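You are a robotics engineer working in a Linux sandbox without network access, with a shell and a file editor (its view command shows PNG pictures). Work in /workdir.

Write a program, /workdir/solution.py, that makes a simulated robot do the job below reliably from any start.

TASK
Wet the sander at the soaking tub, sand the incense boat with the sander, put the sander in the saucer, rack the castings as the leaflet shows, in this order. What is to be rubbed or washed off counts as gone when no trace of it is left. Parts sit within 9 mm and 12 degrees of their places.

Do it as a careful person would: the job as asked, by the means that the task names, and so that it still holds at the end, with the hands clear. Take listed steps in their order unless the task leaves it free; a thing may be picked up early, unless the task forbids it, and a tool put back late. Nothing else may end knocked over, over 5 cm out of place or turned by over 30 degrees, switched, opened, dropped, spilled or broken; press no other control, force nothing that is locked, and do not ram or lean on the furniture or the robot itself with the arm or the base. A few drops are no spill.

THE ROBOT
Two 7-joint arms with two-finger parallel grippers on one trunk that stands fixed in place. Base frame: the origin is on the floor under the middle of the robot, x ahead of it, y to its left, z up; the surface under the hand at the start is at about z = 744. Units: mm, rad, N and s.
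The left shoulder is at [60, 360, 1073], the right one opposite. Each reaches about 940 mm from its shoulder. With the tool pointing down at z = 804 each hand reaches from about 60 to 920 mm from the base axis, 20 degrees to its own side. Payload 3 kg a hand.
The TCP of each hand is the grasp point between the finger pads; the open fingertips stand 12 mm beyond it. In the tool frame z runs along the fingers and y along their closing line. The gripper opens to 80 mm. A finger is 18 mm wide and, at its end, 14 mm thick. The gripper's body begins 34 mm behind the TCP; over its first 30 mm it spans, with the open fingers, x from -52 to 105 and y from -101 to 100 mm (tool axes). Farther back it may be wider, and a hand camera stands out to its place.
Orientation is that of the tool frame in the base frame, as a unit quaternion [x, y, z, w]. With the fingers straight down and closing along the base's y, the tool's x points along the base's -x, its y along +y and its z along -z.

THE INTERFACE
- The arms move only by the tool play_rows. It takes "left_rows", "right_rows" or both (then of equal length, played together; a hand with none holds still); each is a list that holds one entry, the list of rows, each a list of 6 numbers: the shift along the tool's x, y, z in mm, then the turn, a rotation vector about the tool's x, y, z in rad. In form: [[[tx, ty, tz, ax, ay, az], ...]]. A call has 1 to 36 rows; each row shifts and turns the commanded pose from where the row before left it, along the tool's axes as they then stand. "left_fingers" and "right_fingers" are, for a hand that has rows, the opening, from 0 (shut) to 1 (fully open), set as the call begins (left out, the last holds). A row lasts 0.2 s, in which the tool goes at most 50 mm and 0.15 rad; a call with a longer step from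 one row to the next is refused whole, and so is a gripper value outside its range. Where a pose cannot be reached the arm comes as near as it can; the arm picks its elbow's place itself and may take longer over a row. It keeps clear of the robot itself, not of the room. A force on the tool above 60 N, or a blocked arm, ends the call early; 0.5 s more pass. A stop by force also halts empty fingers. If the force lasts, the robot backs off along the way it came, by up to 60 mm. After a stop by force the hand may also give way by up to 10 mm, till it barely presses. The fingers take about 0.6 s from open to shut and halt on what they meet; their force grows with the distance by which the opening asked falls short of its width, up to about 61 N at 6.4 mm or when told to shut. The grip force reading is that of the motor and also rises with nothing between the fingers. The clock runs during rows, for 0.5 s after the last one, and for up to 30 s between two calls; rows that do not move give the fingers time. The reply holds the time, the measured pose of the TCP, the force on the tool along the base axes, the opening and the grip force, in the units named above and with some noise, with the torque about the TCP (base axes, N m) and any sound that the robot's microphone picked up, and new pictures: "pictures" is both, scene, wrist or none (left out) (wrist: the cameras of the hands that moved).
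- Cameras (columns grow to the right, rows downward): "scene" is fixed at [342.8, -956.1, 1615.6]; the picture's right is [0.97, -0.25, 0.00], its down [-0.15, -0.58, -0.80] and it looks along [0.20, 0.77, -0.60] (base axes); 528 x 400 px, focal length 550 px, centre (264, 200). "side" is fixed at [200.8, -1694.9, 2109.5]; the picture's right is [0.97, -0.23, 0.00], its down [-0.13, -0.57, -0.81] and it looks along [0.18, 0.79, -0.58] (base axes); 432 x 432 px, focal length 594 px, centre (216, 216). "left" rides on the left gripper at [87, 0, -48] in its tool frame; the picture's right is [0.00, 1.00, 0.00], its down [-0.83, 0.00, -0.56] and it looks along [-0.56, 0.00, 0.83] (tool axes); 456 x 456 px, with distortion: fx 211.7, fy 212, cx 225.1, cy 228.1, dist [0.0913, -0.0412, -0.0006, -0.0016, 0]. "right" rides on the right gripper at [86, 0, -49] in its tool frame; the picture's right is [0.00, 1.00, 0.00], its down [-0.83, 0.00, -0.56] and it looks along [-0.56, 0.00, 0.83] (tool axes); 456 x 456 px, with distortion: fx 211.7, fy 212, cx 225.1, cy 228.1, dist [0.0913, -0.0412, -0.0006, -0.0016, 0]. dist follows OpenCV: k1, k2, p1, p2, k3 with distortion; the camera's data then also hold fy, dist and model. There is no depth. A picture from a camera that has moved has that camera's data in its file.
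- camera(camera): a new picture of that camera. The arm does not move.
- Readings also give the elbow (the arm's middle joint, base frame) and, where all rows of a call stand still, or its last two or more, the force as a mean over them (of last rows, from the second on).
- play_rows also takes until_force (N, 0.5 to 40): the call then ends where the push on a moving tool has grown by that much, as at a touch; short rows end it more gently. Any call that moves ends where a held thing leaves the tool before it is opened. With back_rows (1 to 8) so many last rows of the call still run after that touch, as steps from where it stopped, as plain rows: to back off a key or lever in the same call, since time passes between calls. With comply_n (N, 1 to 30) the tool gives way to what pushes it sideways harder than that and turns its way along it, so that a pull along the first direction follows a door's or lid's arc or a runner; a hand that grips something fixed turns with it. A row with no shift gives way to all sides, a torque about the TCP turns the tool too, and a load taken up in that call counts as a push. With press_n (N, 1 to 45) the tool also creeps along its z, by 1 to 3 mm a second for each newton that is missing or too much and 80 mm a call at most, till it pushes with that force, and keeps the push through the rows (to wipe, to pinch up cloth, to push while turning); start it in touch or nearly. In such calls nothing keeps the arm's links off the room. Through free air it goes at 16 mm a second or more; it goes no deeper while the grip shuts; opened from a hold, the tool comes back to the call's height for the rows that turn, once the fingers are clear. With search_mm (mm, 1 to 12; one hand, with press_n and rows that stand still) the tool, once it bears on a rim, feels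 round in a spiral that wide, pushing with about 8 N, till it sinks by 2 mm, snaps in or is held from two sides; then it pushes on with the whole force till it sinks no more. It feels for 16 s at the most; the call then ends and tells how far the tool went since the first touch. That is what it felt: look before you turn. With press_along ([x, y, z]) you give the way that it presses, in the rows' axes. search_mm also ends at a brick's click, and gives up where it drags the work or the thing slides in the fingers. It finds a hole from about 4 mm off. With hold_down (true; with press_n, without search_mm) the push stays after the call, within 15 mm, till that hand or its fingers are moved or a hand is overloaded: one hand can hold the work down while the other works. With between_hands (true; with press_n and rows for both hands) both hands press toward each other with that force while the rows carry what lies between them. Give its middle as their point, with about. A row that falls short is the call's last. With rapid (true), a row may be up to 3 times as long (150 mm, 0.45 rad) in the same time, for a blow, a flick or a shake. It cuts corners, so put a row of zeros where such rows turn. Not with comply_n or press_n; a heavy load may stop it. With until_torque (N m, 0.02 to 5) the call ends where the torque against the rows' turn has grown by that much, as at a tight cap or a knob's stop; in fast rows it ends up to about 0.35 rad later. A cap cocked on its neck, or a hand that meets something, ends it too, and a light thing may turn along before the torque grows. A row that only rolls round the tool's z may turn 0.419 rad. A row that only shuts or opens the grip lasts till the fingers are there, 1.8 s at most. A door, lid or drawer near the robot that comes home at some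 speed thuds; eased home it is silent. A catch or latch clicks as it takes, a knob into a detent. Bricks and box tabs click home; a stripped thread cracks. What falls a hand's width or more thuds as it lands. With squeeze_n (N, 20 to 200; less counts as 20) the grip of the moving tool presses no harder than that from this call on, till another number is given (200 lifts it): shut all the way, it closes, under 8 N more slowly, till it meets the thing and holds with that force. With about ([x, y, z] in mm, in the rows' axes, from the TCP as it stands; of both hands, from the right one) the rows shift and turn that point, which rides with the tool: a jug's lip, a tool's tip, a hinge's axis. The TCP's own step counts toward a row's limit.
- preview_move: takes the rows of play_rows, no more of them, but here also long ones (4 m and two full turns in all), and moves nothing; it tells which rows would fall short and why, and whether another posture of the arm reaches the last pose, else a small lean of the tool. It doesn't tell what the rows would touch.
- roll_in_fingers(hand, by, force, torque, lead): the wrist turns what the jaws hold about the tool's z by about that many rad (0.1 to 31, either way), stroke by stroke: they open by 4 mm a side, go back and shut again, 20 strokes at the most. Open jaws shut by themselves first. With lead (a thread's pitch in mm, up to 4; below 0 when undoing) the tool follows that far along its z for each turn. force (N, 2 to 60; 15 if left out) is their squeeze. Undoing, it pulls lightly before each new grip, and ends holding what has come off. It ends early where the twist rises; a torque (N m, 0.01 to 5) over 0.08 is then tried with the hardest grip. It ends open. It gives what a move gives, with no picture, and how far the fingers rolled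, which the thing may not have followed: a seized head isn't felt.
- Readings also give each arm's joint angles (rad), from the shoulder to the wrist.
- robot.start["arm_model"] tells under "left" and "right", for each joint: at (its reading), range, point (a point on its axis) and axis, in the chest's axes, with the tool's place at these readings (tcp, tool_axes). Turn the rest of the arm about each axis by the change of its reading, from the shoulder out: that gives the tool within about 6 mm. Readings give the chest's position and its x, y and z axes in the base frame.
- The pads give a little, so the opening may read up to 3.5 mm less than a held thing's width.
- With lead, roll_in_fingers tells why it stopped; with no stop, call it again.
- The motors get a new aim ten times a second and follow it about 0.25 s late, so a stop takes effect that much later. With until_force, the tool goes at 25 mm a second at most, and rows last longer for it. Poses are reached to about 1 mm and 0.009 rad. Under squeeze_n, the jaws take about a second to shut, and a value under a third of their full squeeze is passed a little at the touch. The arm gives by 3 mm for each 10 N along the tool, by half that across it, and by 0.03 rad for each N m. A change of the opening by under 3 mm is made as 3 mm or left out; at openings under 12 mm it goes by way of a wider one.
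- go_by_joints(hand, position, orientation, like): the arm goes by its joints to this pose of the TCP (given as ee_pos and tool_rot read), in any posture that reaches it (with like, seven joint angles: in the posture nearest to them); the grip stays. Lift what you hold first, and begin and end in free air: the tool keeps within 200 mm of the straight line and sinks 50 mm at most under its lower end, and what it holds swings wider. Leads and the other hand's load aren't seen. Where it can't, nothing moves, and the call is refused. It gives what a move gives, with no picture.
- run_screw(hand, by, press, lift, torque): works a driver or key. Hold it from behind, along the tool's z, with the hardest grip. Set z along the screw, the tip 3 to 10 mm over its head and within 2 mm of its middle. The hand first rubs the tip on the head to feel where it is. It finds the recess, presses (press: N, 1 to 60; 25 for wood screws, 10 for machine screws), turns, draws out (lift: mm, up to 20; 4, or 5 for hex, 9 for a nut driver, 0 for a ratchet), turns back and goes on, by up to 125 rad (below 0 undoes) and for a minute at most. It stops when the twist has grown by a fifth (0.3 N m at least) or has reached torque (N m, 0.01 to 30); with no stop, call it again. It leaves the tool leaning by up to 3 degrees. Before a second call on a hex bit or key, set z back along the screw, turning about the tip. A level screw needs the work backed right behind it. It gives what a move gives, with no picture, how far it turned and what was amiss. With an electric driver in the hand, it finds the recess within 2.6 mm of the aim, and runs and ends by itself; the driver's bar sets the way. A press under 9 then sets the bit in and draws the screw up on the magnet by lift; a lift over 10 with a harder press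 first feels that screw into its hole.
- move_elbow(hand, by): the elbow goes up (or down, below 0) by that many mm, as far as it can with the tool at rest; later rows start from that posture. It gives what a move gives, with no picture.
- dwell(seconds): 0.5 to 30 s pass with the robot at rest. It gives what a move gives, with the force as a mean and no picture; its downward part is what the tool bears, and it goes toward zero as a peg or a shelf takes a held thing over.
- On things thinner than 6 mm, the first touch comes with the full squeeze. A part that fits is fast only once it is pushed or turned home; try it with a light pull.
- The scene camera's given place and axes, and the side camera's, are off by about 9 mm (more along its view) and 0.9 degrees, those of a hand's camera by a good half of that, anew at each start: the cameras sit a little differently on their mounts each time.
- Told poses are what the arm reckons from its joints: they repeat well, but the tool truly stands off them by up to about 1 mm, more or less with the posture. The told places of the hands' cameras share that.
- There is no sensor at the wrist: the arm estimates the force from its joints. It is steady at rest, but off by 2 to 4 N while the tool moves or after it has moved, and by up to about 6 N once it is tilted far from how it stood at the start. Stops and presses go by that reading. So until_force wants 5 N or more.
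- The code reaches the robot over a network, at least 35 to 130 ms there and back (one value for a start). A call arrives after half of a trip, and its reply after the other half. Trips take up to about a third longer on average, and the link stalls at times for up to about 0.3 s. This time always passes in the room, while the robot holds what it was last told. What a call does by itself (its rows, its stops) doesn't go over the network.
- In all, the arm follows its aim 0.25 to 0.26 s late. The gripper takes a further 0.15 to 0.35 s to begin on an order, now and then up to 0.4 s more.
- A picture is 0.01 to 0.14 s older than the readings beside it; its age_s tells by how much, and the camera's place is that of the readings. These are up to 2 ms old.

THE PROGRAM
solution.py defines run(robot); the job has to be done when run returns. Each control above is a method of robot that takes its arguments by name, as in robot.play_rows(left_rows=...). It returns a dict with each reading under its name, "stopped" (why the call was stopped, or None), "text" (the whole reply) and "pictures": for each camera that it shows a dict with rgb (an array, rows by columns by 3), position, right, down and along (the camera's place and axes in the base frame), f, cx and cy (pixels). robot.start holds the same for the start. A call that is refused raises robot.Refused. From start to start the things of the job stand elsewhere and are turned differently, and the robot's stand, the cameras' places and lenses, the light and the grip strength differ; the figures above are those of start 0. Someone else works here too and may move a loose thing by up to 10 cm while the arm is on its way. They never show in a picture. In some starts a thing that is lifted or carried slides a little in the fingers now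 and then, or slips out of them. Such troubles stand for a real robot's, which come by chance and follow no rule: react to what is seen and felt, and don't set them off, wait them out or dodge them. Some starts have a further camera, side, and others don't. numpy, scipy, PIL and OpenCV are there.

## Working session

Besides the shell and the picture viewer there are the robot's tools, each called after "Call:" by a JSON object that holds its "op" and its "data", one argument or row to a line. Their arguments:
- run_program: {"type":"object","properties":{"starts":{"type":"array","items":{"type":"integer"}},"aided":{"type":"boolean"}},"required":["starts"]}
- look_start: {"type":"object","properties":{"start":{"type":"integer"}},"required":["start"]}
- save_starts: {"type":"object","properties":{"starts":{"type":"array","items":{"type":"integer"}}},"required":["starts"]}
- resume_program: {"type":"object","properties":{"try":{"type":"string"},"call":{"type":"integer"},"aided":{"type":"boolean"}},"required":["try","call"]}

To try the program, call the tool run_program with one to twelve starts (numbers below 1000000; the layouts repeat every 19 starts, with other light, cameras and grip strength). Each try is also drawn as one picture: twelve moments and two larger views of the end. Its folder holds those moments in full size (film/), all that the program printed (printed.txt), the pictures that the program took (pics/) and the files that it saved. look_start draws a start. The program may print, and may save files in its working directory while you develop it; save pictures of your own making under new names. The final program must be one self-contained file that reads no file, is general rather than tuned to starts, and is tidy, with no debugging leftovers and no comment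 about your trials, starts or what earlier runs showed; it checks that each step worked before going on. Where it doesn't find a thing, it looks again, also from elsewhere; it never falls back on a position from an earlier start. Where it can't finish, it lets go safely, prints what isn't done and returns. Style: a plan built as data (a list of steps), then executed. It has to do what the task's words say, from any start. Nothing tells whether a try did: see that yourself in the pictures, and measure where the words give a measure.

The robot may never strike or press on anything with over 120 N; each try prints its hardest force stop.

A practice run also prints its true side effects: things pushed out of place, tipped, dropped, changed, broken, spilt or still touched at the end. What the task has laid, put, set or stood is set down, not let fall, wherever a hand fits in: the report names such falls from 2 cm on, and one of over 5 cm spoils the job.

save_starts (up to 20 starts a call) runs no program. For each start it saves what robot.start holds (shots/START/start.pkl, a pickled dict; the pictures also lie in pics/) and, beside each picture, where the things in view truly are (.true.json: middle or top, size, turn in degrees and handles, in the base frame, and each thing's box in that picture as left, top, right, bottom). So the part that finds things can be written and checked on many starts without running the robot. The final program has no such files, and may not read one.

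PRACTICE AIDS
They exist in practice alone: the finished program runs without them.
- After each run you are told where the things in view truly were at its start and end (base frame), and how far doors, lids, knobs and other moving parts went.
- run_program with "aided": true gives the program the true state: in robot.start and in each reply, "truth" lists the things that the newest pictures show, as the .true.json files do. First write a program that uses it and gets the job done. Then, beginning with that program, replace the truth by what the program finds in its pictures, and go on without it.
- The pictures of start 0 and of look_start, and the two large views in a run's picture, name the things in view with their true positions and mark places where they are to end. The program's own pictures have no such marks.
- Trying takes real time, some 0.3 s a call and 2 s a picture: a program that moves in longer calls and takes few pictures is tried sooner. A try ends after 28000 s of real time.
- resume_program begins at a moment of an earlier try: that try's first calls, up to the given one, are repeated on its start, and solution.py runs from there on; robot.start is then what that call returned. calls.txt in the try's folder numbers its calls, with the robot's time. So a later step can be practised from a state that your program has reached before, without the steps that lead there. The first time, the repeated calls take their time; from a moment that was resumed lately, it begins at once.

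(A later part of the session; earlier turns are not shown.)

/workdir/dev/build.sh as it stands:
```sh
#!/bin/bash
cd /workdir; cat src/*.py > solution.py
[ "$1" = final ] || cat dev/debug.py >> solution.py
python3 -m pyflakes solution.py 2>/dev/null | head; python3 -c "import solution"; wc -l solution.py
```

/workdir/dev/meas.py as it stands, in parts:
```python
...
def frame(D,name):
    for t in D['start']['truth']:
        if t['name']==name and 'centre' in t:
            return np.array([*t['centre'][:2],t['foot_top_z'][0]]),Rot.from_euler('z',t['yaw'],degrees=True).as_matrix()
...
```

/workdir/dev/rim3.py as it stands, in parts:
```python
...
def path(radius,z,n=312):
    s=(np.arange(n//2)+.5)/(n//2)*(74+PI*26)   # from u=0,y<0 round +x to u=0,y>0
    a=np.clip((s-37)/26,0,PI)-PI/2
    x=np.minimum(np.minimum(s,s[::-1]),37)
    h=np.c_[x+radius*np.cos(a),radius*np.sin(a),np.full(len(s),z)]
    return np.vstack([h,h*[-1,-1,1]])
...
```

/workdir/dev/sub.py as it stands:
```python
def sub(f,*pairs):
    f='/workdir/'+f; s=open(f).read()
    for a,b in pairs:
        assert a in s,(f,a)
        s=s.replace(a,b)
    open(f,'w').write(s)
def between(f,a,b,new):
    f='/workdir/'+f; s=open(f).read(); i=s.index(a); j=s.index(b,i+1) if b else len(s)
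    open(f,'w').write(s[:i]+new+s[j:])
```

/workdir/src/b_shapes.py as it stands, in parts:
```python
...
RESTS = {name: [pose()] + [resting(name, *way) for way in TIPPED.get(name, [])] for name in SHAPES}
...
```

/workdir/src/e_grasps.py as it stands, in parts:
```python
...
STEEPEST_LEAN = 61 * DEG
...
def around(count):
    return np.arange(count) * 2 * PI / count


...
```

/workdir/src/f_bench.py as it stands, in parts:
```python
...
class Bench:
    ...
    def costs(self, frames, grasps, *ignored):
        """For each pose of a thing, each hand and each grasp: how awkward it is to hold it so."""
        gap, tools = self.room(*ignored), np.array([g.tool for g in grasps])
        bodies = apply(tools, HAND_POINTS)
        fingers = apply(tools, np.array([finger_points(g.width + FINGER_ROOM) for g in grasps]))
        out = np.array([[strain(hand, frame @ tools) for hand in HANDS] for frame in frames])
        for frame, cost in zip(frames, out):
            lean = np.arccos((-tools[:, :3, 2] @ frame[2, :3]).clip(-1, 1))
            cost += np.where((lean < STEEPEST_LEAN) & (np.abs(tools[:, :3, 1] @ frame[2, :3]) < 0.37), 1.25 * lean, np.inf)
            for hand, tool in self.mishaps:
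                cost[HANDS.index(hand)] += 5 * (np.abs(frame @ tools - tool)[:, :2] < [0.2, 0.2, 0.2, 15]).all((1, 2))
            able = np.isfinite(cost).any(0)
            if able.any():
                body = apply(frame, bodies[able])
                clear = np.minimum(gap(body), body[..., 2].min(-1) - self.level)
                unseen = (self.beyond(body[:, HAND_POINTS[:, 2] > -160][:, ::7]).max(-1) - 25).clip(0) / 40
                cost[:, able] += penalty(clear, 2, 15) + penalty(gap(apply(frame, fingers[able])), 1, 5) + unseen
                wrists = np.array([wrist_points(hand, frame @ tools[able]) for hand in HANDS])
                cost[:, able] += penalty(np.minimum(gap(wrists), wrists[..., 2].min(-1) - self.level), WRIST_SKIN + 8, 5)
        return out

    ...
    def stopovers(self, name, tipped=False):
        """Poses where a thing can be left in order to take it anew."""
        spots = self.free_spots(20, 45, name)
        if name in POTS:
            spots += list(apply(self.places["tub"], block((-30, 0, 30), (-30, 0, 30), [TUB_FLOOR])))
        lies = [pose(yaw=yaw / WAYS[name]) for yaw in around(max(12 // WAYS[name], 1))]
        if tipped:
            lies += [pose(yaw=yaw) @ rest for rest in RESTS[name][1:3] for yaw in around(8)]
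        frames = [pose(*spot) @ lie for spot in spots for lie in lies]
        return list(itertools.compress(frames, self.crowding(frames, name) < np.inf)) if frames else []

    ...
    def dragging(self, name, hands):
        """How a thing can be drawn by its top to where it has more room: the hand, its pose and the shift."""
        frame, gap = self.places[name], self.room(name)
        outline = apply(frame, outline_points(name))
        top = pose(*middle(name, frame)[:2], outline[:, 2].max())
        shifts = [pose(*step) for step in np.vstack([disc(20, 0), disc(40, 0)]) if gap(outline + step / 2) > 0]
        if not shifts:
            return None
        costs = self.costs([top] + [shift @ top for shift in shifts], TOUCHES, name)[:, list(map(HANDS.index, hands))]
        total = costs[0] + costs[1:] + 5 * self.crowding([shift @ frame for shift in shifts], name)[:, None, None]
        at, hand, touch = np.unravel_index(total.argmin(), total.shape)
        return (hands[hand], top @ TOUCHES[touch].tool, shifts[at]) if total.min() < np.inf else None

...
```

```bash
cd /workdir; cat src/g_sight.py
```

```text
# ---------------------------------------------------------------- finding things

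SURE = 0.5


def drift(name, a, b):
    """How far the outline of a thing moves between two poses, turns that leave it the same aside."""
    symmetry, change = SHAPES[name].symmetry, inverse(a) @ b
    turn = wrap(yaw_of(change), 2 * PI / symmetry) if symmetry else 0.0
    return np.linalg.norm(change[:3, 3]) + math.hypot(turn, tilt_of(change)) * span_of(SHAPES[name]) / 3


def lie_of(name, frame):
    """The resting pose of a thing that has the same side up."""
    return max((each for rest in RESTS[name] for each in variants(rest, WAYS.get(name, 1))),
               key=lambda each: each[2, :3] @ frame[2, :3])


def about_middle(name, frame, change):
    """A thing's pose after a change that turns it about its own middle."""
    centre = pose(*middle(name, frame))
    return centre @ change @ inverse(centre) @ frame


def near(point, reach):
    return point[:2] - reach, point[:2] + reach


def best_of(results):
    return max(results, key=lambda result: result[-1])


def crusted(view, frame):
    """Whether crust shows on the rim of the boat's half toward +x: it is mottled and yellower than the rest."""
    run = np.linspace(0, 2 * BOAT_REACH + PI * 26, 156)
    along, angle = np.minimum(run, run[::-1]).clip(0, BOAT_REACH), ((run - BOAT_REACH) / 26).clip(0, PI)

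    def colours(*radii):
        points = np.array([np.c_[along + r * np.sin(angle), r * np.cos(angle), 0 * run] for r in radii])
        return view.sample(view.project(apply(raised(frame, SHAPES["boat"].height), points))).mean(0)

    rim, inside = colours(25, 25.7, 26.4), colours(14, 16, 18)
    mottle = np.abs(gaussian_filter1d(rim[:, 0], 0.8) - gaussian_filter1d(rim[:, 0], 2.2))
    yellow = rim[:, 2] - (inside[:, 2] + np.median(inside[:, 2])) / 2
    return np.any((np.median(mottle.reshape(6, -1), 1) > 0.005) & (np.median(yellow.reshape(6, -1), 1) > 0.022))


class Sight:
    """Keeps the places on the bench true to the pictures."""

    def __init__(self, bench):
        self.bench = bench
        self.views = {}

    def hider(self, name, through_water=False):
        """A function that tells which points of a thing are out of sight, behind the others or under water."""
        murk = 0 if through_water or SHAPES[name].height < WATER else WATER + 2
        others = {other: frame for other, frame in self.bench.places.items() if other not in (name, "saucer")}
        tub = others.pop("tub", None)
        screens = [(body, frame) for other, frame in others.items() for body in SHAPES[other].solids]

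        def hide(points, eye):
            out = hidden(points, eye, screens)
            if tub is None:
                return out
            local = apply(inverse(tub), points)
            inside = np.hypot(local[:, 0], local[:, 1]) < TUB_RADIUS - 25
            ray = apply(inverse(tub), eye[None]) - local
            at_rim = local + ray * ((SHAPES["tub"].height - local[:, 2:]) / ray[:, 2:]).clip(0)
            sunk = (local[:, 2] < murk) | (np.hypot(at_rim[:, 0], at_rim[:, 1]) > TUB_RADIUS - 10)
            return out | np.where(inside, sunk, hidden(points, eye, [(SHAPES["tub"].solids[0], tub)]))
        return hide

    def support(self, name, frame):
        return self.bench.under(middle(name, frame))[1] if name in CARRIED else self.bench.level

    def rested(self, name, frame):
        """The pose with the thing lying flat, on its lowest face, on whatever is under it."""
        lie = lie_of(name, frame)
        return pose(*middle(name, frame)[:2], self.support(name, frame), yaw_of(frame @ inverse(lie))) @ lie

    def guesses(self, name, views, area, rest, shunned):
        """Rough poses in an area for a thing that lies like `rest`, away from the other things and some points."""
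        taken = [middle(other, frame) for other, frame in self.bench.places.items()
                 if other != name and {name, other} <= set(CARRIED)]
        found = []
        for view, level in itertools.product(views, {self.bench.level, self.bench.level + DECK * (name in CARRIED)}):
            for guess in scan(view, SHAPES[name], raised(rest, level), *area, 3):
                frame = raised(guess, self.support(name, guess) - level)
                if (abs(frame[2, 3] - guess[2, 3]) < 6 and all(drift(name, frame, other) > 6 for other in found)
                        and all(math.dist(middle(name, frame), point) > 28 for point in [*taken, *shunned])):
                    found.append(frame)
        return found

    def search(self, name, views, area=WORK_AREA, rests=(pose(),), freedom=FLAT, shunned=()):
        """The pose in an area that best explains the views, and how well it does."""
        shape, hide = SHAPES[name], self.hider(name)
        slack = 3 + span_of(shape) / 40
        found = sorted((fit(views, shape, guess, freedom, (slack, slack / 2), hide)
                        for rest in rests for guess in self.guesses(name, views, area, rest, shunned)),
                       key=lambda result: -result[1])
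        if not found:
            return None, 0.0
        finalists = [frame for frame, _ in found[:2]] + [found[0][0] @ pose(yaw=PI)]
        return best_of(fit(views, shape, frame, freedom, hide=hide) for frame in finalists)

    def note(self, name, frame, views):
        """Takes a new pose for a thing; what stood on it is taken to have moved along."""
        if name in FLOORS and drift(name, frame, self.bench.places.get(name, frame)) > 15:
            shift = frame @ inverse(self.bench.places[name])
            for other in CARRIED:
                if other in self.bench.places and self.bench.under(middle(other, self.bench.places[other]))[0] == name:
                    self.bench.places[other] = shift @ self.bench.places[other]
        self.bench.places[name], self.views[name] = frame, views[-4:]

    def merit(self, name, frame, views):
        """How well the outline and the marks of a thing agree with the views."""
        dry, wet = (matches_in(views, SHAPES[name], frame, 1.5, self.hider(name, deep)) for deep in (False, True))
        return agreement(dry) + (marks_seen(dry, SHAPES[name]) + marks_seen(wet, SHAPES[name]) - 0.8) / 4

    def confirm(self, name, views):
        """Looks for a thing in fresh views, first where it should be and then around there, on the same face."""
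        shape, hide, known = SHAPES[name], self.hider(name), self.bench.places[name]
        frame, score = best_of(fit(views, shape, known, slacks=SLACKS[first:], hide=hide) for first in (0, 2))
        if score < SURE + 0.1 or drift(name, frame, known) > 6:
            rival = self.search(name, views, near(middle(name, known), 150), [lie_of(name, known)])
            frame, score = rival if rival[1] > score + 0.05 else (frame, score)
        if score < SURE + 0.1 * (name in POTS and drift(name, frame, known) > 6):
            return False
        if name in POTS:
            flipped = frame @ pose(z=shape.height) @ turned(rx=PI)
            frame = flipped if self.merit(name, flipped, views) > self.merit(name, frame, views) + 0.1 else frame
        if name in FIXTURES and drift(name, frame, known) < 6:
            joint = fit(self.views[name] + views, shape, known, slacks=SLACKS[2:], hide=hide)[0]
            if fit(views, shape, joint, slacks=(), hide=hide)[1] > 0.7 * score:
                frame, views = joint, self.views[name] + views
        self.note(name, frame, views)
        return True

    def inspect(self, name, rough, views):
        """Tells from close views all round on which face a thing lies, or how it leans or floats."""
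        shape, hide, point = SHAPES[name], self.hider(name), middle(name, rough)

        def best_fit(frames, freedom):
            fitted = (fit(views, shape, frame, freedom, (9, 7) + SLACKS, hide)[0] for frame in frames)
            return best_of((frame, self.merit(name, frame, views)) for frame in fitted)

        starts = [self.rested(name, pose(*point) @ rest) for rest in RESTS[name]]
        starts += [self.search(name, views, near(point, 40), [rest])[0] for rest in RESTS[name]]
        frame, merit = best_fit([about_middle(name, start, pose(yaw=yaw))
                                 for start in starts if start is not None for yaw in around(8)], FLAT)
        tips = [raised(turned(*way * axis * PI / 4), lift) for axis in frame[:3, :3].T for way in (-1, 0, 1)
                for lift in (8, 18, 30) if merit < SURE + 0.2]
        propped, gain = best_fit([frame, rough] + [about_middle(name, frame, tip) for tip in tips], LOOSE)
        if gain > merit + 0.1:
            frame, merit = propped, gain
        if merit < SURE + 0.1:
            return False
        self.note(name, frame, views)
        return True

    def missing(self, view):
        """The things that ought to show well in a view and don't."""
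        names = []
        for name, frame in self.bench.places.items():
            hide = self.hider(name)
            match = match_edges(view, SHAPES[name], frame, 1.5, hide)
            if match and match.share > 0.45 and math.dist(frame[:3, 3], view.told[:3, 3]) < 400:
                if fit([view], SHAPES[name], frame, slacks=SLACKS[2:], hide=hide)[1] < SURE - 0.15:
                    names.append(name)
        return names

    def refine(self, views, slacks):
        """Brings the cameras' mounts, the things' places and the bench's height into agreement."""
        places = self.bench.places
        for slack in slacks:
            self.bench.level += adjust(views, places, {name: self.hider(name) for name in places}, slack)
        places.update({name: self.rested(name, frame) for name, frame in places.items()})

    def take_stock(self, views):
        """Finds whatever shows in the views, the large things first."""
        places = self.bench.places
        if not places:
            frame, score = self.search("tub", views, freedom=np.diag([30, 30, 10, 0, 0, 0]))
            if score < SURE - 0.1:
                return
            self.bench.level, places["tub"] = frame[2, 3], frame
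        elif len(places) > 3:
            self.refine(views, (9, 7, 5, 4))
        for name in FIXTURES + ("sander", "boat"):
            known = fit(views, SHAPES[name], places[name], slacks=(), hide=self.hider(name))[1] if name in places else 0
            if known < SURE + 0.15:
                frame, score = self.search(name, views)
                if score > max(known, SURE - 0.1):
                    places[name] = self.rested(name, frame)
        self.refine(views, (9, 7, 5, 4, 4, 3, 3, 2))
        area = near(places["tub"][:3, 3], 120)
        while missing := [name for name in POTS if name not in places]:
            name, frame, score = best_of((name, *self.search(name, views, area)) for name in missing)
            if score < SURE:
                break
            places[name] = frame
        self.refine(views, (4, 3, 2, 1.5))
        self.views = {name: sorted(views, key=lambda view: -math.dist(view.tool[:3, 3], frame[:3, 3]))[-4:]
                      for name, frame in places.items()}

    def in_hand(self, name, held, view):
        """The grasp as the hand's camera shows it; the held thing is then masked in the view."""
        frame = view.tool @ inverse(held.tool)
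        x, y, z = view.tool[:3, :3].T
        swing = np.r_[np.cross(y, frame[:3, 3] - view.tool[:3, 3]), y]
        freedom = np.c_[np.r_[8 * x, 0, 0, 0], np.r_[0.3 * y, 0, 0, 0], np.r_[8 * z, 0, 0, 0], 0.1 * swing]
        guesses = [view.tool @ pose(z=slid) @ turned(ry=swung) @ inverse(held.tool)
                   for slid in (0, 5, 10) for swung in (0, -0.15, 0.15, -0.3, 0.3)]
        results = [fit([view], SHAPES[name], guess, freedom, hide=self.hider(name)) for guess in guesses]
        frame, score = best_of([(results[0][0], results[0][1] + 0.04)] + results)
        view.cover([apply(frame, SHAPES[name].solids[0].points)])
        return held._replace(tool=inverse(frame) @ view.tool) if score > SURE - 0.1 else held
```

```bash
cd /workdir; head -c 28000 src/h_job.py
```

```text
# ---------------------------------------------------------------- handling

Load = namedtuple("Load", "name grasp")
PARKED = {hand: pointing(330, 430 * SIDE[hand], 1120) for hand in HANDS}
ABOVE_ALL = 105


class Handler:
    """Looking, taking, carrying and setting down."""

    def __init__(self, robot):
        self.arms, self.bench = Arms(robot), Bench()
        self.sight = Sight(self.bench)
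        self.loads, self.aims = {}, {}

    def holder_of(self, name):
        return next((hand for hand, load in self.loads.items() if load.name == name), None)

    def travel(self, hand, target, alone=True):
        """Goes to a pose in free air, over the things but no higher than needed."""
        if alone:
            self.park(OTHER[hand])
        start, gap = self.arms.tool(hand), self.bench.room()
        points = np.vstack([HAND_POINTS, finger_points(WIDE_OPEN)])
        if hand in self.loads:
            name, held = self.loads[hand]
            points = np.vstack([points, apply(inverse(held.tool), outline_points(name))])
        for level in min(start[2, 3], target[2, 3]) + np.arange(0, 260, 10):
            ends = [raised(end, max(level - end[2, 3], 0)) for end in (start, target)]
            tools = np.array(ends[:1] + course(hand, *ends, 8))
            swept = np.hstack([apply(tools, points), wrist_points(hand, tools) - WRIST_SKIN * UP])
            if gap(swept).min() > 17 and swept[..., 2].min() > self.bench.level + 20:
                break
        self.aims[hand] = target
        self.arms.move(hand, *ends, target, pace=20 if hand in self.loads else 35)
        self.arms.lift_elbow(hand)

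    def park(self, hand):
        if apart(self.arms.tool(hand), PARKED[hand])[0] > 30:
            self.rise(hand, ABOVE_ALL + 40)
            self.travel(hand, PARKED[hand], alone=False)
            self.arms.unwind(hand)

    def rise(self, hand, height):
        tool = self.arms.tool(hand)
        if tool[2, 3] < self.bench.level + height - 3:
            self.arms.move(hand, raised(tool, self.bench.level + height - tool[2, 3]))

    def look(self, hand):
        view = self.arms.view(hand)
        if hand in self.loads:
            name, held = self.loads[hand]
            if self.arms.opening(hand) < held.width - 5:
                raise Setback(f"the {name} slipped out of the fingers")
            self.loads[hand] = Load(name, self.sight.in_hand(name, held, view))
        return view

    def lookout(self, hand, point, height, turn=0.0, lean=0.0):
        """The tool's pose for a view of a point from above it, or from as near as the arm reaches."""
        toward = bearing(hand, point)
        tool = pointing(*point[:2], self.bench.level + height, toward + turn, lean)
        gap = self.bench.room()
        for _ in range(50):
            if strain(hand, tool) < 2 and gap(apply(tool, HAND_POINTS)) > 25:
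                break
            tool = pose(-10 * math.cos(toward), -10 * math.sin(toward), 2) @ tool
        return tool

    def look_at(self, hand, *where):
        self.travel(hand, self.lookout(hand, *where))
        return self.look(hand)

    def nearest_hand(self, point):
        return min(HANDS, key=lambda hand: math.dist(point[:2], SHOULDERS[hand][:2]) + 200 * (hand in self.loads)
                   + 0.3 * math.dist(point[:2], self.arms.tool(hand)[:2, 3]))

    def circle(self, point):
        """Close, slanting views of a point from four sides."""
        hand, views = self.nearest_hand(point), []
        for turn in np.array([-2.2, -0.75, 0.75, 2.2]) - SIDE[hand] * ROLL_MIDDLE:
            short = pose(*point, bearing(hand, point) + turn) @ pose(-35)
            views.append(self.look_at(hand, short[:2, 3], 135, turn, -15 * DEG))
        return views

    def seek(self, name):
        """Looks for a thing, first around where it was and then all over the bench."""
        looks = [((600, y), self.bench.area()) for y in (250, 0, -200, -400)]
        if name in self.bench.places:
            last = middle(name, self.bench.places.pop(name))
            looks[:0] = [(last, near(last, 170))] * 3
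        views, tried = [], []
        for (point, area), turn in zip(looks, itertools.cycle((0, 1, -1))):
            views.append(self.look_at(self.nearest_hand(point), point, 200 + 15 * len(views), turn))
            for other in self.sight.missing(views[-1]):
                self.sight.confirm(other, views[-1:])
            frame, score = self.sight.search(name, views[-2:], area, RESTS[name] + AFLOAT.get(name, []), shunned=tried)
            if name in FIXTURES and score > SURE:
                self.sight.note(name, frame, views)
                return
            if name in CARRIED and score > SURE - 0.08 * min(len(views) - 1, 2):
                tried.append(middle(name, frame))
                if self.sight.inspect(name, frame, self.circle(tried[-1])):
                    return
        raise Setback(f"the {name} is nowhere to be seen")

    def find_lost(self):
        for name in SHAPES:
            if name not in self.bench.places and not self.holder_of(name):
                self.seek(name)

    def observe(self, hand, *names):
        """Makes sure where some things are, and that the others in the hand's view have not been moved."""
        view = self.look(hand)
        for name in dict.fromkeys(self.sight.missing(view) + list(names)):
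            known = self.bench.places[name]
            if not self.sight.confirm(name, [view]):
                self.seek(name)
            if name not in names and drift(name, known, self.bench.places[name]) > 6:
                raise Setback(f"the {name} is not where it was")
        return view

    def take(self, hand, name, chosen):
        """Grips a thing after a last look at it; tells whether it still lay fit for that grasp."""
        planned = self.bench.places[name] @ chosen.tool
        height = max(55, self.bench.level + ABOVE_ALL + 5 - planned[2, 3])
        self.travel(hand, raised(planned, height))
        self.observe(hand, name)
        frame = self.bench.places[name]
        chosen = min((spun(chosen, turn) for turn in around(WAYS[name])), key=lambda g: apart(frame @ g.tool, planned)[1])
        distance, angle = apart(frame @ chosen.tool, planned)
        if distance > 12 or angle > 0.3 or self.bench.costs([frame], [chosen], name)[0, HANDS.index(hand), 0] == np.inf:
            return False
        self.travel(hand, raised(frame @ chosen.tool, height))
        self.arms.fingers(hand, chosen.width + FINGER_ROOM)
        if self.arms.feel(hand, frame @ chosen.tool) and apart(self.arms.tool(hand), frame @ chosen.tool)[0] > 3:
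            raise Setback(f"the {hand} hand met something on its way down to the {name}")
        self.arms.fingers(hand, 0)
        if abs(self.arms.opening(hand) - chosen.width + 1) > 3.5:
            raise Setback(f"the {hand} hand did not close on the {name} as it should")
        self.loads[hand] = Load(name, chosen._replace(tool=inverse(frame) @ self.arms.tool(hand)))
        del self.bench.places[name]
        return True

    def let_go(self, hand):
        """Opens the fingers a little, draws the hand up and opens them fully."""
        if hand in self.loads:
            name, held = self.loads.pop(hand)
            self.sight.note(name, self.sight.rested(name, self.arms.tool(hand) @ inverse(held.tool)), [])
        self.arms.fingers(hand, self.arms.opening(hand) + FINGER_ROOM)
        self.rise(hand, ABOVE_ALL + 35)
        self.arms.fingers(hand, WIDE_OPEN)

    def lower(self, hand, frame):
        """Lowers the load to a pose until it touches; gives how far above that pose it did."""
        tool = frame @ self.loads[hand].grasp.tool
        if not (self.arms.feel(hand, raised(tool, 8)) or self.arms.feel(hand, raised(tool, -10), pace=1.5)):
            raise Setback(f"nothing bears the {self.loads[hand].name} where it was to be set")
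        return self.arms.tool(hand)[2, 3] - tool[2, 3]

    def set_down(self, hand, target):
        """Sets the load down after a last look at its place; tells whether the place was still there."""
        name = self.loads[hand].name
        base = self.bench.under(middle(name, target))[0]
        height = self.bench.level + ABOVE_ALL - target[2, 3] if base in ("drainer", "saucer") else 30
        self.travel(hand, raised(target, height) @ self.loads[hand].grasp.tool)
        if base in ("drainer", "saucer"):
            seat = inverse(self.bench.places[base]) @ target
            self.observe(hand, base)
            if drift(name, self.bench.places[base] @ seat, target) > 5:
                return False
            target = self.bench.places[base] @ seat
        else:
            self.observe(hand)
        self.travel(hand, raised(target, height) @ self.loads[hand].grasp.tool)
        if self.lower(hand, target) > 12:
            raise Setback(f"the {name} met something on its way down")
        self.let_go(hand)
        self.observe(hand, name)
        return True

    def next_leg(self, bench, name, goals, *freed):
        """The next leg for a thing, by the hands that hold nothing else than it or the freed things."""
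        hands = [hand for hand in HANDS if hand not in self.loads or self.loads[hand].name in (name, *freed)]
        hand, begun = self.holder_of(name), None
        if hand:
            begun = Leg(hand, self.loads[hand].grasp, self.arms.tool(hand) @ inverse(self.loads[hand].grasp.tool))
        return bench.route(name, goals, hands, begun)

    def go_leg(self, name, leg):
        if self.holder_of(name) or self.take(leg.hand, name, leg.grasp):
            self.set_down(leg.hand, leg.target)

    def drag(self, name, hand, tool, shift):
        """Draws a thing along with the shut fingers on its top, or in its mouth if that is up."""
        self.travel(hand, raised(tool, 50))
        self.arms.fingers(hand, 0)
        options = self.arms.pressing(hand, 6) if self.arms.feel(hand, raised(tool, -2), pace=3) else {}
        self.arms.follow(hand, course(hand, self.arms.tool(hand), shift @ self.arms.tool(hand), 4), **options)
        self.rise(hand, ABOVE_ALL + 35)
        self.arms.fingers(hand, WIDE_OPEN)
        self.sight.note(name, shift @ self.bench.places[name], [])
        self.observe(hand, name)

    def make_way(self, name, goals):
        """Moves aside what lies in a thing's way or keeps a hand from it; else draws the thing into the open."""
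        for other in CARRIED:
            if other != name and self.next_leg(self.bench.supposing(other), name, goals, other):
                stops = self.bench.stopovers(other, tipped=True)
                while (leg := self.next_leg(self.bench, other, stops)) and (
                        close := [math.dist(stop[:3, 3], leg.target[:3, 3]) < 20 for stop in stops]).count(True):
                    if self.next_leg(self.bench.supposing(other, leg.target), name, goals, other):
                        return self.go_leg(other, leg)
                    stops = [stop for stop, tried in zip(stops, close) if not tried]
        free = [hand for hand in HANDS if hand not in self.loads]
        if name in self.bench.places and (way := self.bench.dragging(name, free)):
            return self.drag(name, *way)
        raise Setback(f"no hand can bring the {name} to its place")

    def lies(self, name, goals):
        """Whether a thing was last seen at one of these poses."""
        return name in self.bench.places and any(drift(name, self.bench.places[name], each) < 6
                                                 for goal in goals for each in variants(goal, WAYS[name]))

    def carry(self, name, goals):
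        """Brings a thing to one of the poses that `goals` gives, by way of the bench if need be."""
        for _ in range(9):
            if self.lies(name, goals()):
                return
            if leg := self.next_leg(self.bench, name, goals()):
                self.go_leg(name, leg)
            else:
                self.make_way(name, goals())
        raise Setback(f"the {name} did not get to its place")

    def free_hands(self):
        """Gets both hands into free air and gives the names of the things that they have lost."""
        held = [load.name for load in self.loads.values()]
        for hand in sorted(HANDS, key=lambda hand: -self.arms.tool(hand)[2, 3]):
            self.arms.play(hand, [STILL] * 3)
            load = self.loads.get(hand)
            if load and self.arms.opening(hand) > load.grasp.width - 5:
                self.rise(hand, ABOVE_ALL + SHAPES[load.name].height)
            else:
                self.let_go(hand)
        return [name for name in held if not self.holder_of(name)]

    def recover(self):
        """After a setback: frees the hands, finds what is lost and shuns the poses at which it happened."""
        self.bench.mishaps += self.aims.items()
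        for name in self.free_hands():
            self.seek(name)
        if self.bench.border:
            self.find_lost()


# ---------------------------------------------------------------- the job

SEATS = {
    "sander": ("saucer", pose(z=SAUCER_FLOOR)),
    "boat": ("drainer", pose(*POCKET, POCKET_FLOOR)),
    **{name: ("drainer", pose(x, y, RIBS)) for name, (x, y, _) in zip(POTS, PEGS)},
}
CALIBRATION_VIEWS = [(560, 90, 345, 0, 15), (570, 0, 240, -65, 0), (600, 0, 220, 0, 25), (510, 0, 200, 0, -15),
                     (570, 0, 240, 65, 0)]
SANDING_FORCE, SANDING_ROUNDS, STAYS_WET = 10, 3, 40
WAY_IN = [(140, 0, 105), (100, 0, 70), (60, 0, 70), (STROKE_FAR, 0, 30)]


def over(station, x, y, z):
    """The sanding hand's pose with the middle of the sander's face so far along, across and above the rim."""
    return station.frame @ pose(x, y, SHAPES["boat"].height + z) @ station.sanding.tool


class Job(Handler):
    """The steps of the job.  Each may be called again after a setback."""

    def __init__(self, robot):
        super().__init__(robot)
        self.survey_lines = itertools.cycle([(-200, 70), (-80, 220), (-300, 0)])
        self.station = None
        self.cramped = []
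        self.rough = {0.0: SANDING_ROUNDS, PI: SANDING_ROUNDS}
        self.wetted = -np.inf

    def survey(self):
        """Calibrates both hand cameras and finds every thing."""
        views, places = [], self.bench.places
        places.clear()
        for hand, y in zip(("right", "left"), next(self.survey_lines)):
            if "tub" in places:
                y = np.clip(places["tub"][1, 3] - 100, -60, 200)
            toward = bearing(hand, (600, y))
            own = [self.look_at(hand, (x, y + aside * SIDE[hand]), height, turn * DEG - toward / 2, lean * DEG)
                   for x, aside, height, turn, lean in CALIBRATION_VIEWS]
            self.arms.mounts[hand][:] = mount_from_features(own)
            views += [view.remasked() for view in own]
            self.sight.take_stock(views if places else own)
        if not places:
            raise Setback("the tub is nowhere to be seen")
        for hand, name, height, turn in (("left", "tub", 180, 0), ("left", "boat", 140, 0), ("right", "boat", 140, 0),
                                         ("right", "drainer", 150, -1), ("right", "saucer", 140, 0)):
            if name in places:
                views.append(self.look_at(hand, places[name][:2, 3], height, turn))
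        self.sight.take_stock(views)
        self.find_lost()
        self.bench.mark_border()

    def suits(self, station):
        """Whether there is room to work at a station."""
        if any(drift("boat", station.frame, frame) < 30 for frame in self.cramped):
            return False
        return self.bench.station_costs([station.frame], station.hand, [station.hold], [station.sanding]).min() < np.inf

    def choose_station(self):
        """Keeps the station if it still suits, else the grasp on the sander if that is possible."""
        def candidates():
            if self.station:
                yield self.station
            if self.holder_of("sander"):
                yield from self.bench.stations([self.station.hand], [self.station.sanding])
            yield from self.bench.stations(HANDS, SANDING_GRASPS)
            raise Setback("there is no room to sand the boat")

        self.station = next(filter(self.suits, candidates()))

    def boat_goals(self):
        return [self.station.frame @ pose(yaw=end) for end in self.rough]

    def lay_out(self):
        """Lays the boat where there is room for two hands, unless the sander still lies there."""
        self.choose_station()
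        if self.bench.crowding([self.station.frame], "boat")[0] < np.inf:
            self.carry("boat", self.boat_goals)

    def fetch_sander(self):
        """Takes the sander as the sanding needs it, anew if it has shifted in the fingers."""
        self.choose_station()
        hand, sanding = self.station.hand, self.station.sanding
        ways = [sanding, spun(sanding, PI)]

        def costs(frames):
            return self.bench.costs(frames, ways, "sander")[:, HANDS.index(hand)]

        for _ in range(5):
            holder = self.holder_of("sander")
            if holder == hand:
                distance, angle = min(apart(self.loads[hand].grasp.tool, way.tool) for way in ways)
                if distance < 5 and angle < 5 * DEG:
                    return
            if not holder and costs([self.bench.places["sander"]]).min() < np.inf:
                self.take(hand, "sander", ways[costs([self.bench.places["sander"]]).argmin()])
            else:
                stops = self.bench.stopovers("sander")
                total = costs(stops).min(1) + self.bench.crowding(stops, "sander")
                self.carry("sander", lambda: list(itertools.compress(stops, total < total.min() + 2)))
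        raise Setback("the sander could not be taken")

    def wet(self):
        """Holds the sander's face under the water for a moment."""
        for _ in range(3):
            self.fetch_sander()
            hand = self.station.hand
            dips, held = self.bench.dips(), self.loads[hand].grasp
            dip = dips[self.bench.costs(dips, [held])[:, HANDS.index(hand), 0].argmin()]
            self.travel(hand, raised(dip, ABOVE_ALL) @ held.tool)
            self.observe(hand, "tub")
            if drift("tub", dip, self.bench.dips()[0]) < 4:
                break
        self.travel(hand, raised(dip, ABOVE_ALL) @ self.loads[hand].grasp.tool)
        if self.arms.feel(hand, dip @ self.loads[hand].grasp.tool):
            raise Setback("the sander met something on its way into the water")
        self.arms.play(hand, [STILL] * 12)
        self.arms.move(hand, raised(self.arms.tool(hand), 40))
        self.arms.play(hand, [STILL] * 5)
        self.wetted = self.arms.readings["t"]

    def sand_half(self, end):
        """With the boat held at one end, rubs the sander along both rims of the other half."""
        hand, holder, hold = self.station.hand, OTHER[self.station.hand], self.station.hold
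        if not self.take(holder, "boat", spun(hold, end)):
            return
        station = self.station._replace(frame=self.sight.rested("boat", self.arms.tool(holder) @ inverse(hold.tool)))
        self.bench.places["boat"] = station.frame @ pose(yaw=end)
        del self.loads[holder]
        way_in = [over(station, *point) for point in WAY_IN]
        self.cramped.append(station.frame)
        self.travel(hand, way_in[0], alone=False)
        self.arms.move(hand, *way_in)
        for side in (STROKE_SIDE, -STROKE_SIDE) * 2:
            self.arms.move(hand, over(station, STROKE_FAR, side, 15))
            if not self.arms.feel(hand, over(station, STROKE_FAR, side, -8), pace=2):
                raise Setback("the sander did not meet the boat")
            for _ in range(2):
                self.arms.rub(hand, station.frame[:3, 0] * (STROKE_NEAR - STROKE_FAR), SANDING_FORCE)
            self.arms.move(hand, over(station, STROKE_FAR, side, 15))
        self.arms.move(hand, *way_in[::-1])
        self.park(hand)
        self.cramped.pop()
        self.let_go(holder)
        self.observe(holder, "boat")
        self.rough[end] -= 1
        if self.smooth(holder, end):
            del self.rough[end]
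        elif self.rough[end] <= 0:
            print("Not sure: one half of the boat's rim still looks stained after repeated sanding.")
            del self.rough[end]

    def smooth(self, hand, end):
        """Whether a close look shows one half of the boat's rim free of crust."""
        point = (self.bench.places["boat"] @ pose(yaw=end) @ pose(20))[:2, 3]
        for turn in (0, -SIDE[hand]):
            view = self.look_at(hand, point, ABOVE_ALL, turn)
            if self.sight.confirm("boat", [view]):
                return not crusted(view, self.bench.places["boat"] @ pose(yaw=end))
        return False

    def sand(self):
        """Sands each half of the boat until it is smooth, and keeps the sander wet."""
        for _ in range(30):
            if not self.rough:
                return
            self.fetch_sander()
            if not self.lies("boat", self.boat_goals()):
                self.carry("boat", self.boat_goals)
            elif self.arms.readings["t"] > self.wetted + STAYS_WET:
                self.wet()
            else:
                self.sand_half(min(self.rough, key=lambda end: drift("boat", self.bench.places["boat"],
                                                                     self.station.frame @ pose(yaw=end))))
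        raise Setback("the sanding does not get on")

    def put(self, name):
        """Puts a thing in its seat on another."""
        base, seat = SEATS[name]
        self.carry(name, lambda: [self.bench.places[base] @ seat])

    def check(self):
        """Looks at the saucer and the drainer once more and puts right what is out of its seat."""
        for base in ("saucer", "drainer"):
            point = self.bench.places[base][:2, 3]
            hand = self.nearest_hand(point)
            self.travel(hand, self.lookout(hand, point, 170))
            self.observe(hand, base, *(name for name in SEATS if SEATS[name][0] == base))
        for name in SEATS:
            self.put(name)

    def withdraw(self):
        """Sets down whatever the hands still hold and draws them back."""
        for name, _ in list(self.loads.values()):
            stops = self.bench.stopovers(name)
            self.carry(name, lambda: stops)
        for hand in HANDS:
            self.park(hand)


Step = namedtuple("Step", "words action arguments", defaults=[()])

PLAN = [
    Step("look over the bench", Job.survey),
    Step("lay the boat ready", Job.lay_out),
    Step("wet the sander at the soaking tub", Job.wet),
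    Step("sand the incense boat", Job.sand),
    Step("put the sander in the saucer", Job.put, ["sander"]),
    Step("rack the incense boat", Job.put, ["boat"]),
    Step("rack a taper pot", Job.put, ["taper pot"]),
    Step("rack the other taper pot", Job.put, ["second taper pot"]),
    Step("rack the cube pot", Job.put, ["cube pot"]),
    Step("rack the six-sided pot", Job.put, ["six-sided pot"]),
    Step("check that all is in its place", Job.check),
    Step("draw the hands back", Job.withdraw),
]


def carry_out(job, step, attempts=8):
    """Tries a step until it works and tells whether it did."""
    for attempt in range(attempts):
        try:
            if attempt:
                job.recover()
            step.action(job, *step.arguments)
            return True
        except (Setback, job.arms.robot.Refused) as trouble:
            print(f"{step.words}: {trouble}")
    return False


def run(robot):
    job = Job(robot)
    for number, step in enumerate(PLAN):
        if not carry_out(job, step):
            for last in (Step("free the hands", Job.free_hands), PLAN[-1]):
                carry_out(job, last)
            print("Not done:", "; ".join(left.words for left in PLAN[number:-1] or PLAN[-1:]))
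            return
    print("The job is done.")
```

```bash
cd /workdir; tail -c +28001 src/h_job.py; cat dev/debug.py; cat dev/exp_slip.py; cat dev/mc.py
```

```text
# ======== development only
import pickle, time, traceback
_NAMES={'soaking tub':'tub','incense boat':'boat','peg drainer':'drainer','drainer leaflet':'leaflet'}
_S={'t':0,'truth':[],'n':0,'pic':0}
def _fm(f): return f"({f[0,3]:.1f},{f[1,3]:.1f},{f[2,3]:.1f},{yaw_of(f)/DEG:.0f})"+(f" T{tilt_of(f)/DEG:.0f}" if tilt_of(f)>.02 else '')
_LOG=[]
def _log(*a): _LOG.append(' '.join(map(str,(f"[{_S['n']} t{_S['t']:.0f}]",)+a)))
_print=print
def print(*a,**k): _print(f"[{_S['n']}]",*a,**k); _log('PRINT',*a)
def _err(name,f):
    c=[t for t in _S['truth'] if 'centre' in t and _NAMES.get(t['name'],t['name'])==name.replace('second ','')]
    if not c or f is None: return ''
    mid=apply(f,np.array([[0,0,SHAPES[name].height/2]]))[0]
    t=min(c,key=lambda t:math.dist(t['centre'],mid)); sy=SHAPES[name].symmetry
    return f"err {np.round(mid-t['centre'],1).tolist()} {wrap(yaw_of(f)-t['yaw']*DEG,2*PI/sy)/DEG if sy else 0:.1f} tilt {t['tilt']}"
class _Rec:
    def __init__(s,r): s.r=r; s.start=r.start; s.Refused=r.Refused; s.log=[]
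    def __getattr__(s,k):
        def f(**kw):
            _S['n']+=1
            out=getattr(s.r,k)(**kw); s.log.append((k,kw,{a:b for a,b in out.items() if a!='pictures'}))
            _S['t']=out.get('t',_S['t'])
            if k=='camera': _S['truth']=out.get('truth',[])
            if out.get('stopped') and 'until_force' not in kw: _log('STOP',out['stopped'][:200])
            elif out.get('stopped') and 'force on the tool changed' not in out['stopped']: _log('STOP',out['stopped'][:200])
            if 'sound' in out.get('text',''): _log('SOUND',[l for l in out['text'].split('\n') if 'sound' in l])
            return out
        return f
def _wrap(cls,name,after=None,before=None):
    old=getattr(cls,name)
    def new(self,*a,**k):
        if before: before(self,*a,**k)
        out=old(self,*a,**k)
        if after: after(self,out,*a,**k)
        return out
    setattr(cls,name,new)
def _conf(s,out,name,views):
    f=s.bench.places.get(name)
    _log('  confirm',name,out,f is not None and _fm(f),f is not None and round(fit(views,SHAPES[name],f,slacks=(),hide=s.hider(name))[1],2),_err(name,f))
    _S.setdefault('seen',[]).append((_S['n'],name,views[-1],dict(s.bench.places)))
_wrap(Sight,'confirm',_conf)
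_wrap(Sight,'inspect',lambda s,out,n,r,v:_log('  inspect',n,out,out and _fm(s.bench.places[n]),out and round(s.merit(n,s.bench.places[n],v),2),out and _err(n,s.bench.places[n])))
_wrap(Handler,'make_way',None,lambda s,n,g:(_log('make way',n),pickle.dump((s.bench.places,s.bench.level,s.bench.border,{h:(l.name,tuple(l.grasp)) for h,l in s.loads.items()}),open('way.pkl','wb'))))
_wrap(Sight,'search',lambda s,out,name,*a,**k:_S.get('stock') and _log('    search',name,out[0] is not None and _fm(out[0]),round(out[1],2)))
def _stock(s,out,views):
    _log('stock level',round(s.bench.level,1),*[f"{n[:5]}{_fm(f)}{fit(views,SHAPES[n],f,slacks=(),hide=s.hider(n))[1]:.2f}" for n,f in s.bench.places.items()]); _S['stock']=len(views)>10
    _log('mounts',*[np.round(_S['arms'].mounts[h],1) for h in ('right','left')])
_wrap(Sight,'take_stock',_stock)
_wrap(Arms,'__init__',lambda s,*a:_S.update(arms=s))
def _inh(s,out,name,held,view):
    d=inverse(held.tool)@out.tool
    _log('  in hand',name,'kept' if out is held else '',np.round(d[:3,3],1).tolist(),round(math.asin(d[0,2])/DEG,1),_err(name,view.tool@inverse(out.tool)))
    _S.setdefault('seen',[]).append((_S['n'],name,view,{name:view.tool@inverse(out.tool)}))
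_wrap(Sight,'in_hand',_inh)
_wrap(Handler,'take',lambda s,out,h,n,g:_log('  took',out,s.arms.opening(h)),lambda s,h,n,g:_log('take',h,n,f"w{g.width} z{g.tool[2,3]-SHAPES[n].height:.0f} l{math.acos(np.clip(-(s.bench.places[n]@g.tool)[2,2],-1,1))/DEG:.0f}"))
_wrap(Handler,'set_down',None,lambda s,h,t:_log('set down',h,_fm(t)))
_wrap(Handler,'lower',lambda s,out,h,f:_log('  lowered',round(out,1),s.arms.readings[h+'_force']))
def _st(s,out):
    out=s.station
    if _S.get('st') is not out: _log('station',out.hand,_fm(out.frame),[round(math.asin(g.tool[2,0])/DEG) for g in out[2:]]); _S['st']=out
_wrap(Job,'choose_station',_st)
_wrap(Job,'sand_half',lambda s,out,end:_log('sanded',round(end)),lambda s,end:_log('sand half',round(end)))
_wrap(Job,'smooth',lambda s,out,h,end:_log('smooth',out))
_run=run
def run(robot):
    rec=_Rec(robot)
    try: _run(rec)
    except Exception: traceback.print_exc(file=__import__('sys').stdout)
    _log('end cpu',round(time.process_time())); open('log.txt','w').write('\n'.join(_LOG)+'\n')
    pickle.dump(({a:b for a,b in robot.start.items() if a!='pictures'},rec.log),open('log.pkl','wb'))

_sd=Handler.set_down
def _slippy(s,h,t):
    rng=_S.setdefault('rng',np.random.default_rng(int(s.bench.places['tub'][0,3]*100))); name,g=s.loads[h]; done=_S.setdefault('dropped',set())
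    if name in done: return _sd(s,h,t)
    done.add(name); a=s.arms.tool(h); b=t@g.tool; u=rng.uniform(0,.7)**1.3
    lift=100 if name in POTS else 60
    c=course(h,raised(a,lift),raised(b,a[2,3]+lift-b[2,3]),10); p=c[int(u*len(c))]@turned(ry=rng.uniform(-.3,.3))
    s.travel(h,p); s.arms.fingers(h,80); s.arms.fingers(h,0)
    raise Setback('INJECTED '+name)
Handler.set_down=_slippy
PLAN[1:4]=[]
# logic-only Monte Carlo of the planner
from lib import *
import traceback
L=pickle.load(open('/workdir/dev/layouts.pkl','rb'))
def fm(f,n=None):
    p=middle(n,f) if n else f[:3,3]
    t=tilt_of(f)/DEG
    return f"({p[0]:.0f},{p[1]:.0f},{yaw_of(f)/DEG if t<45 else math.atan2(f[1,2],f[0,2])/DEG:.0f}{'' if t<1 else f' T{t:.0f}'})"
def wl(t): return round(math.acos(np.clip(-t[2,2],-1,1))/DEG)
def layout(s):
    P=dict(L[s][0]); tub=P['tub']
    d=(P['taper pot']+P['second taper pot'])[:2,3]/2-tub[:2,3]; psi=math.atan2(d[1],d[0])
    if 'leaflet' in P: psi=yaw_of(P['leaflet'])+PI/2
    elif abs(psi)>.5: psi=yaw_of(P['drainer'])+PI/2
    T=pose(*tub[:3,3],psi)
    P.setdefault('leaflet',T@pose(285,-255,0,-PI/2))
    return P,T
class R:
    class Refused(Exception): pass
    start={'t':0}
class FA(Arms):
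    def __init__(s): s.robot=R; s.readings={'t':0}; s.t={h:PARKED[h] for h in HANDS}
    def tool(s,h): return s.t[h]
    def play(s,*a,**k): pass
    def feel(s,h,t,**k): s.t[h]=t; return False
    def move(s,h,*w,**k): s.t[h]=w[-1]
class Sim(Job):
    def __init__(s,lay,seed,moves,slips):
        Job.__init__(s,R); s.arms=FA(); P,s.T=layout(lay); B=s.bench; B.places.update(P); B.level=P['tub'][2,3]; B.mark_border()
        s.rng=np.random.default_rng(seed*100+lay); s.out=[]; s.nt=s.ns=0
        s.moves=set(s.rng.integers(0,12,moves)); s.slips=set(s.rng.integers(0,12,slips))
    def survey(s): pass
    def check(s):
        for n in SEATS: s.put(n)
    def travel(s,h,t,alone=True):
        if alone: s.arms.t[OTHER[h]]=PARKED[OTHER[h]]
        if strain(h,t)==np.inf and posture(h,t)[0]>ARM_LENGTH: raise Setback('reach')
        s.arms.t[h]=t
    def park(s,h): s.arms.t[h]=PARKED[h]
    def observe(s,*a): pass
    def recover(s): pass
    def ontable(s,n,f):
        q=apply(inverse(s.T)@f,SHAPES[n].solids[0].points); return q[:,0].min()>-180 and q[:,1].max()<190 and q[:,1].min()>-660
    def disturb(s,name):
        B=s.bench
        n=name if name in('sander','boat') and s.rng.random()<.6 else s.rng.choice(['drainer','saucer'])
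        on=[o for o in CARRIED if o in B.places and B.under(B.places[o][:3,3])[0]==n]
        if on or n not in B.places: return
        for _ in range(30):
            a,d=s.rng.uniform(0,2*PI),s.rng.uniform(50,100); f=pose(d*math.cos(a),d*math.sin(a))@B.places[n]
            pts=apply(f,np.vstack([np.linspace(p,q,8) for p,q in zip(SHAPES[n].solids[0].points,np.roll(SHAPES[n].solids[0].points,1,0))]))
            if s.ontable(n,f) and B.room(n)(pts)>8 and math.dist(f[:2,3],B.places['tub'][:2,3])>160:
                B.places[n]=f; s.out.append(f'MOVED {n}{fm(f)}'); raise Setback('moved')
    def take(s,h,n,g):
        s.nt+=1; B=s.bench; s.travel(h,B.places[n]@g.tool)
        if s.nt-1 in s.moves: s.disturb(n)
        c=B.costs([B.places[n]],[g],n)[0,HANDS.index(h),0]
        if c==np.inf: s.out.append('nofit'); return False
        s.out.append(f'{n[:4]}:{h[0]} w{g.width:.0f} l{wl(B.places[n]@g.tool)} c{c:.0f}')
        s.loads[h]=Load(n,g); del B.places[n]; s.arms.readings['t']+=25; return True
    def set_down(s,h,t):
        s.ns+=1; B=s.bench; n,g=s.loads.pop(h); a=s.arms.t[h]; s.travel(h,t@g.tool); s.arms.readings['t']+=25
        if s.ns-1 in s.slips:
            for _ in range(200):
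                p=a[:3,3]+s.rng.random()*(t[:3,3]-a[:3,3])+s.rng.normal(0,20,3); base,z=B.under(p)
                rest=RESTS[n][s.rng.choice([0,1,1,1,2]) if n in POTS else s.rng.choice([0,0,1,2,3,4]) if n=='sander' else 0]
                f=pose(p[0],p[1],z,s.rng.uniform(0,2*PI))@rest
                pts=apply(f,outline_points(n)); pts=np.vstack([pts,(pts+middle(n,f))/2])
                if s.ontable(n,f) and B.room(n)(pts)>1 and B.room(n)(middle(n,f)[None])>15: break
            else: f=t
            B.places[n]=f; s.out.append(f'SLIP {fm(f,n)}{base or ""}'); raise Setback('slip')
        B.places[n]=t; s.out.append(f'>{fm(t,n)} l{wl(t@g.tool)} c{B.costs([t],[g],n)[0,HANDS.index(h),0]:.0f} |'); return True
    def drag(s,n,h,t,sh): s.bench.places[n]=sh@s.bench.places[n]; s.out.append(f'DRAG {fm(s.bench.places[n],n)}')
    def make_way(s,n,g): s.out.append('WAY'); Job.make_way(s,n,g)
    def sand_half(s,end):
        st=s.station; s.out.append(f'SAND {st.hand[0]}{fm(st.frame)}{wl(st.hold.tool)}/{wl(st.sanding.tool)} |'); del s.rough[end]; s.park(st.hand); s.arms.readings['t']+=100
def once(lay,seed,moves,slips,verbose):
    t=time.process_time(); j=Sim(lay,seed,moves,slips); ok=True
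    for st in PLAN:
        for k in range(8):
            try: getattr(j,st.action.__name__)(*st.arguments); break
            except Setback as e:
                if str(e) not in('moved','slip'): j.out.append(f'FAIL {st.words}: {e}'); ok=False; break
        if not ok: break
    print(lay,seed,'ok' if ok else 'FAILED',f'legs {j.ns} cpu {time.process_time()-t:.0f}',' '.join(j.out) if verbose else '' if ok else ' '.join(j.out[-7:]),flush=True)
    if not ok: pickle.dump((j.bench.places,j.bench.level,j.bench.border,{h:(l.name,tuple(l.grasp)) for h,l in j.loads.items()}),open(f'/tmp/fail_{lay}_{seed}.pkl','wb'))
    return j
if __name__=='__main__':
    seed,moves,slips,v=map(int,sys.argv[1:5])
    for lay in map(int,sys.argv[5:]) if sys.argv[5:] else range(19): once(lay,seed,moves,slips,v)
```

```bash
cd /workdir; export OMP_NUM_THREADS=1 OPENBLAS_NUM_THREADS=1; python3 - <<'E'
import sys; sys.path.insert(0,'dev')
from sub import *
sub('src/f_bench.py',
("for rest in RESTS[name][1:3] for yaw in around(8)]","for rest in RESTS[name][1:] for yaw in around(8)]"),
("""            cost += np.where((lean < STEEPEST_LEAN) & (np.abs(tools[:, :3, 1] @ frame[2, :3]) < 0.37), 1.25 * lean, np.inf)
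""","""            fair = (lean < STEEPEST_LEAN) & (np.abs(tools[:, :3, 1] @ frame[2, :3]) < 0.37)
            cost += np.where(fair, 1.25 * lean + 8 * (lean - 0.8).clip(0), np.inf)
"""),
("        if not shifts:\n","        if not shifts or not hands:\n"))
E
dev/build.sh; grep -c ok /tmp/mc1.txt; grep FAILED /tmp/mc1.txt; (python3 dev/mc.py 6 2 3 1 3 &  python3 dev/mc.py 6 2 3 1 8; wait)
```

```text
1785 solution.py
57
3 6 FAILED legs 12 cpu 9 >(917,-203,89) l30 c3 | seco:l w50 l20 c2 >(689,-40,90) l20 c1 | seco:r w50 l20 c1 >(914,-379,22) l20 c4 | WAY FAIL rack the cube pot: no hand can bring the cube pot to its place
8 6 FAILED legs 8 cpu 21 MOVED saucer(579,-398,-90) sand:r w68 l30 c3 >(807,-190,-90) l60 c5 | sand:r w41 l0 c2 SLIP (782,-180,35 T90) WAY FAIL put the sander in the saucer: no hand can bring the sander to its place
3 6 FAILED legs 12 cpu 18 MOVED boat(904,-51,34) boat:r w56 l30 c6 >(729,-50,90) l30 c3 | MOVED drainer(868,-290,-91) sand:l w41 l14 c4 SAND l(729,-50,90)26/14 | boat:r w56 l0 c1 >(699,-90,150) l0 c1 | boat:r w56 l0 c1 >(729,-50,-90) l0 c1 | SAND l(729,-50,90)26/14 | >(629,-50,30) l14 c2 | sand:r w41 l0 c2 SLIP (664,-65,25 T90) sand:r w68 l0 c1 SLIP (647,-93,180 T90) sand:r w68 l30 c4 >(646,-235,-94) l60 c11 | boat:r w56 l0 c1 >(827,-244,-91) l0 c4 | tape:l w50 l10 c2 >(689,-90,90) l10 c1 | tape:r w50 l30 c2 >(917,-203,89) l30 c3 | seco:l w50 l20 c2 >(689,-40,90) l20 c2 | seco:r w50 l20 c1 >(914,-379,22) l20 c5 | WAY DRAG (697,224,99) WAY DRAG (735,234,99) WAY DRAG (715,234,99) WAY DRAG (735,229,99) WAY DRAG (715,234,99) WAY DRAG (735,229,99) WAY DRAG (715,234,99) WAY DRAG (735,229,99) WAY DRAG (715,234,99) FAIL rack the cube pot: the cube pot did not get to its place
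8 6 ok legs 18 cpu 34 sand:l w41 l14 c3 boat:r w56 l0 c1 >(647,-160,-105) l0 c1 | SAND l(647,-160,75)26/14 | boat:r w56 l0 c1 >(767,-170,150) l0 c1 | boat:r w56 l0 c1 >(647,-160,75) l0 c1 | SAND l(647,-160,75)26/14 | SLIP (582,-41,93 T90) sand:r w68 l60 c10 >(757,-180,-45 T180) l30 c6 | sand:r w41 l30 c2 >(577,-210,180 T90) l60 c6 | MOVED saucer(579,-398,-90) sand:r w41 l60 c8 >(579,-398,-90) l30 c5 | boat:r w56 l30 c2 SLIP (654,-147,33) boat:r w56 l20 c3 >(722,-341,-103) l20 c6 | tape:r w50 l20 c3 SLIP (820,-227,32 T90) tape:r w68 l2 c2 >(607,-150,-45 T90) l2 c1 | tape:r w50 l45 c2 >(607,-150,112) l45 c3 | tape:r w50 l0 c1 >(819,-320,122) l0 c2 | seco:l w50 l20 c2 >(647,-120,90) l20 c2 | seco:r w50 l0 c1 >(779,-491,-58) l0 c2 | cube:l w48 l0 c5 >(694,97,-30) l0 c2 | cube:r w48 l0 c3 >(799,-406,-13) l0 c2 | six-:r w50 l0 c3 >(692,-471,17) l0 c2 |
```

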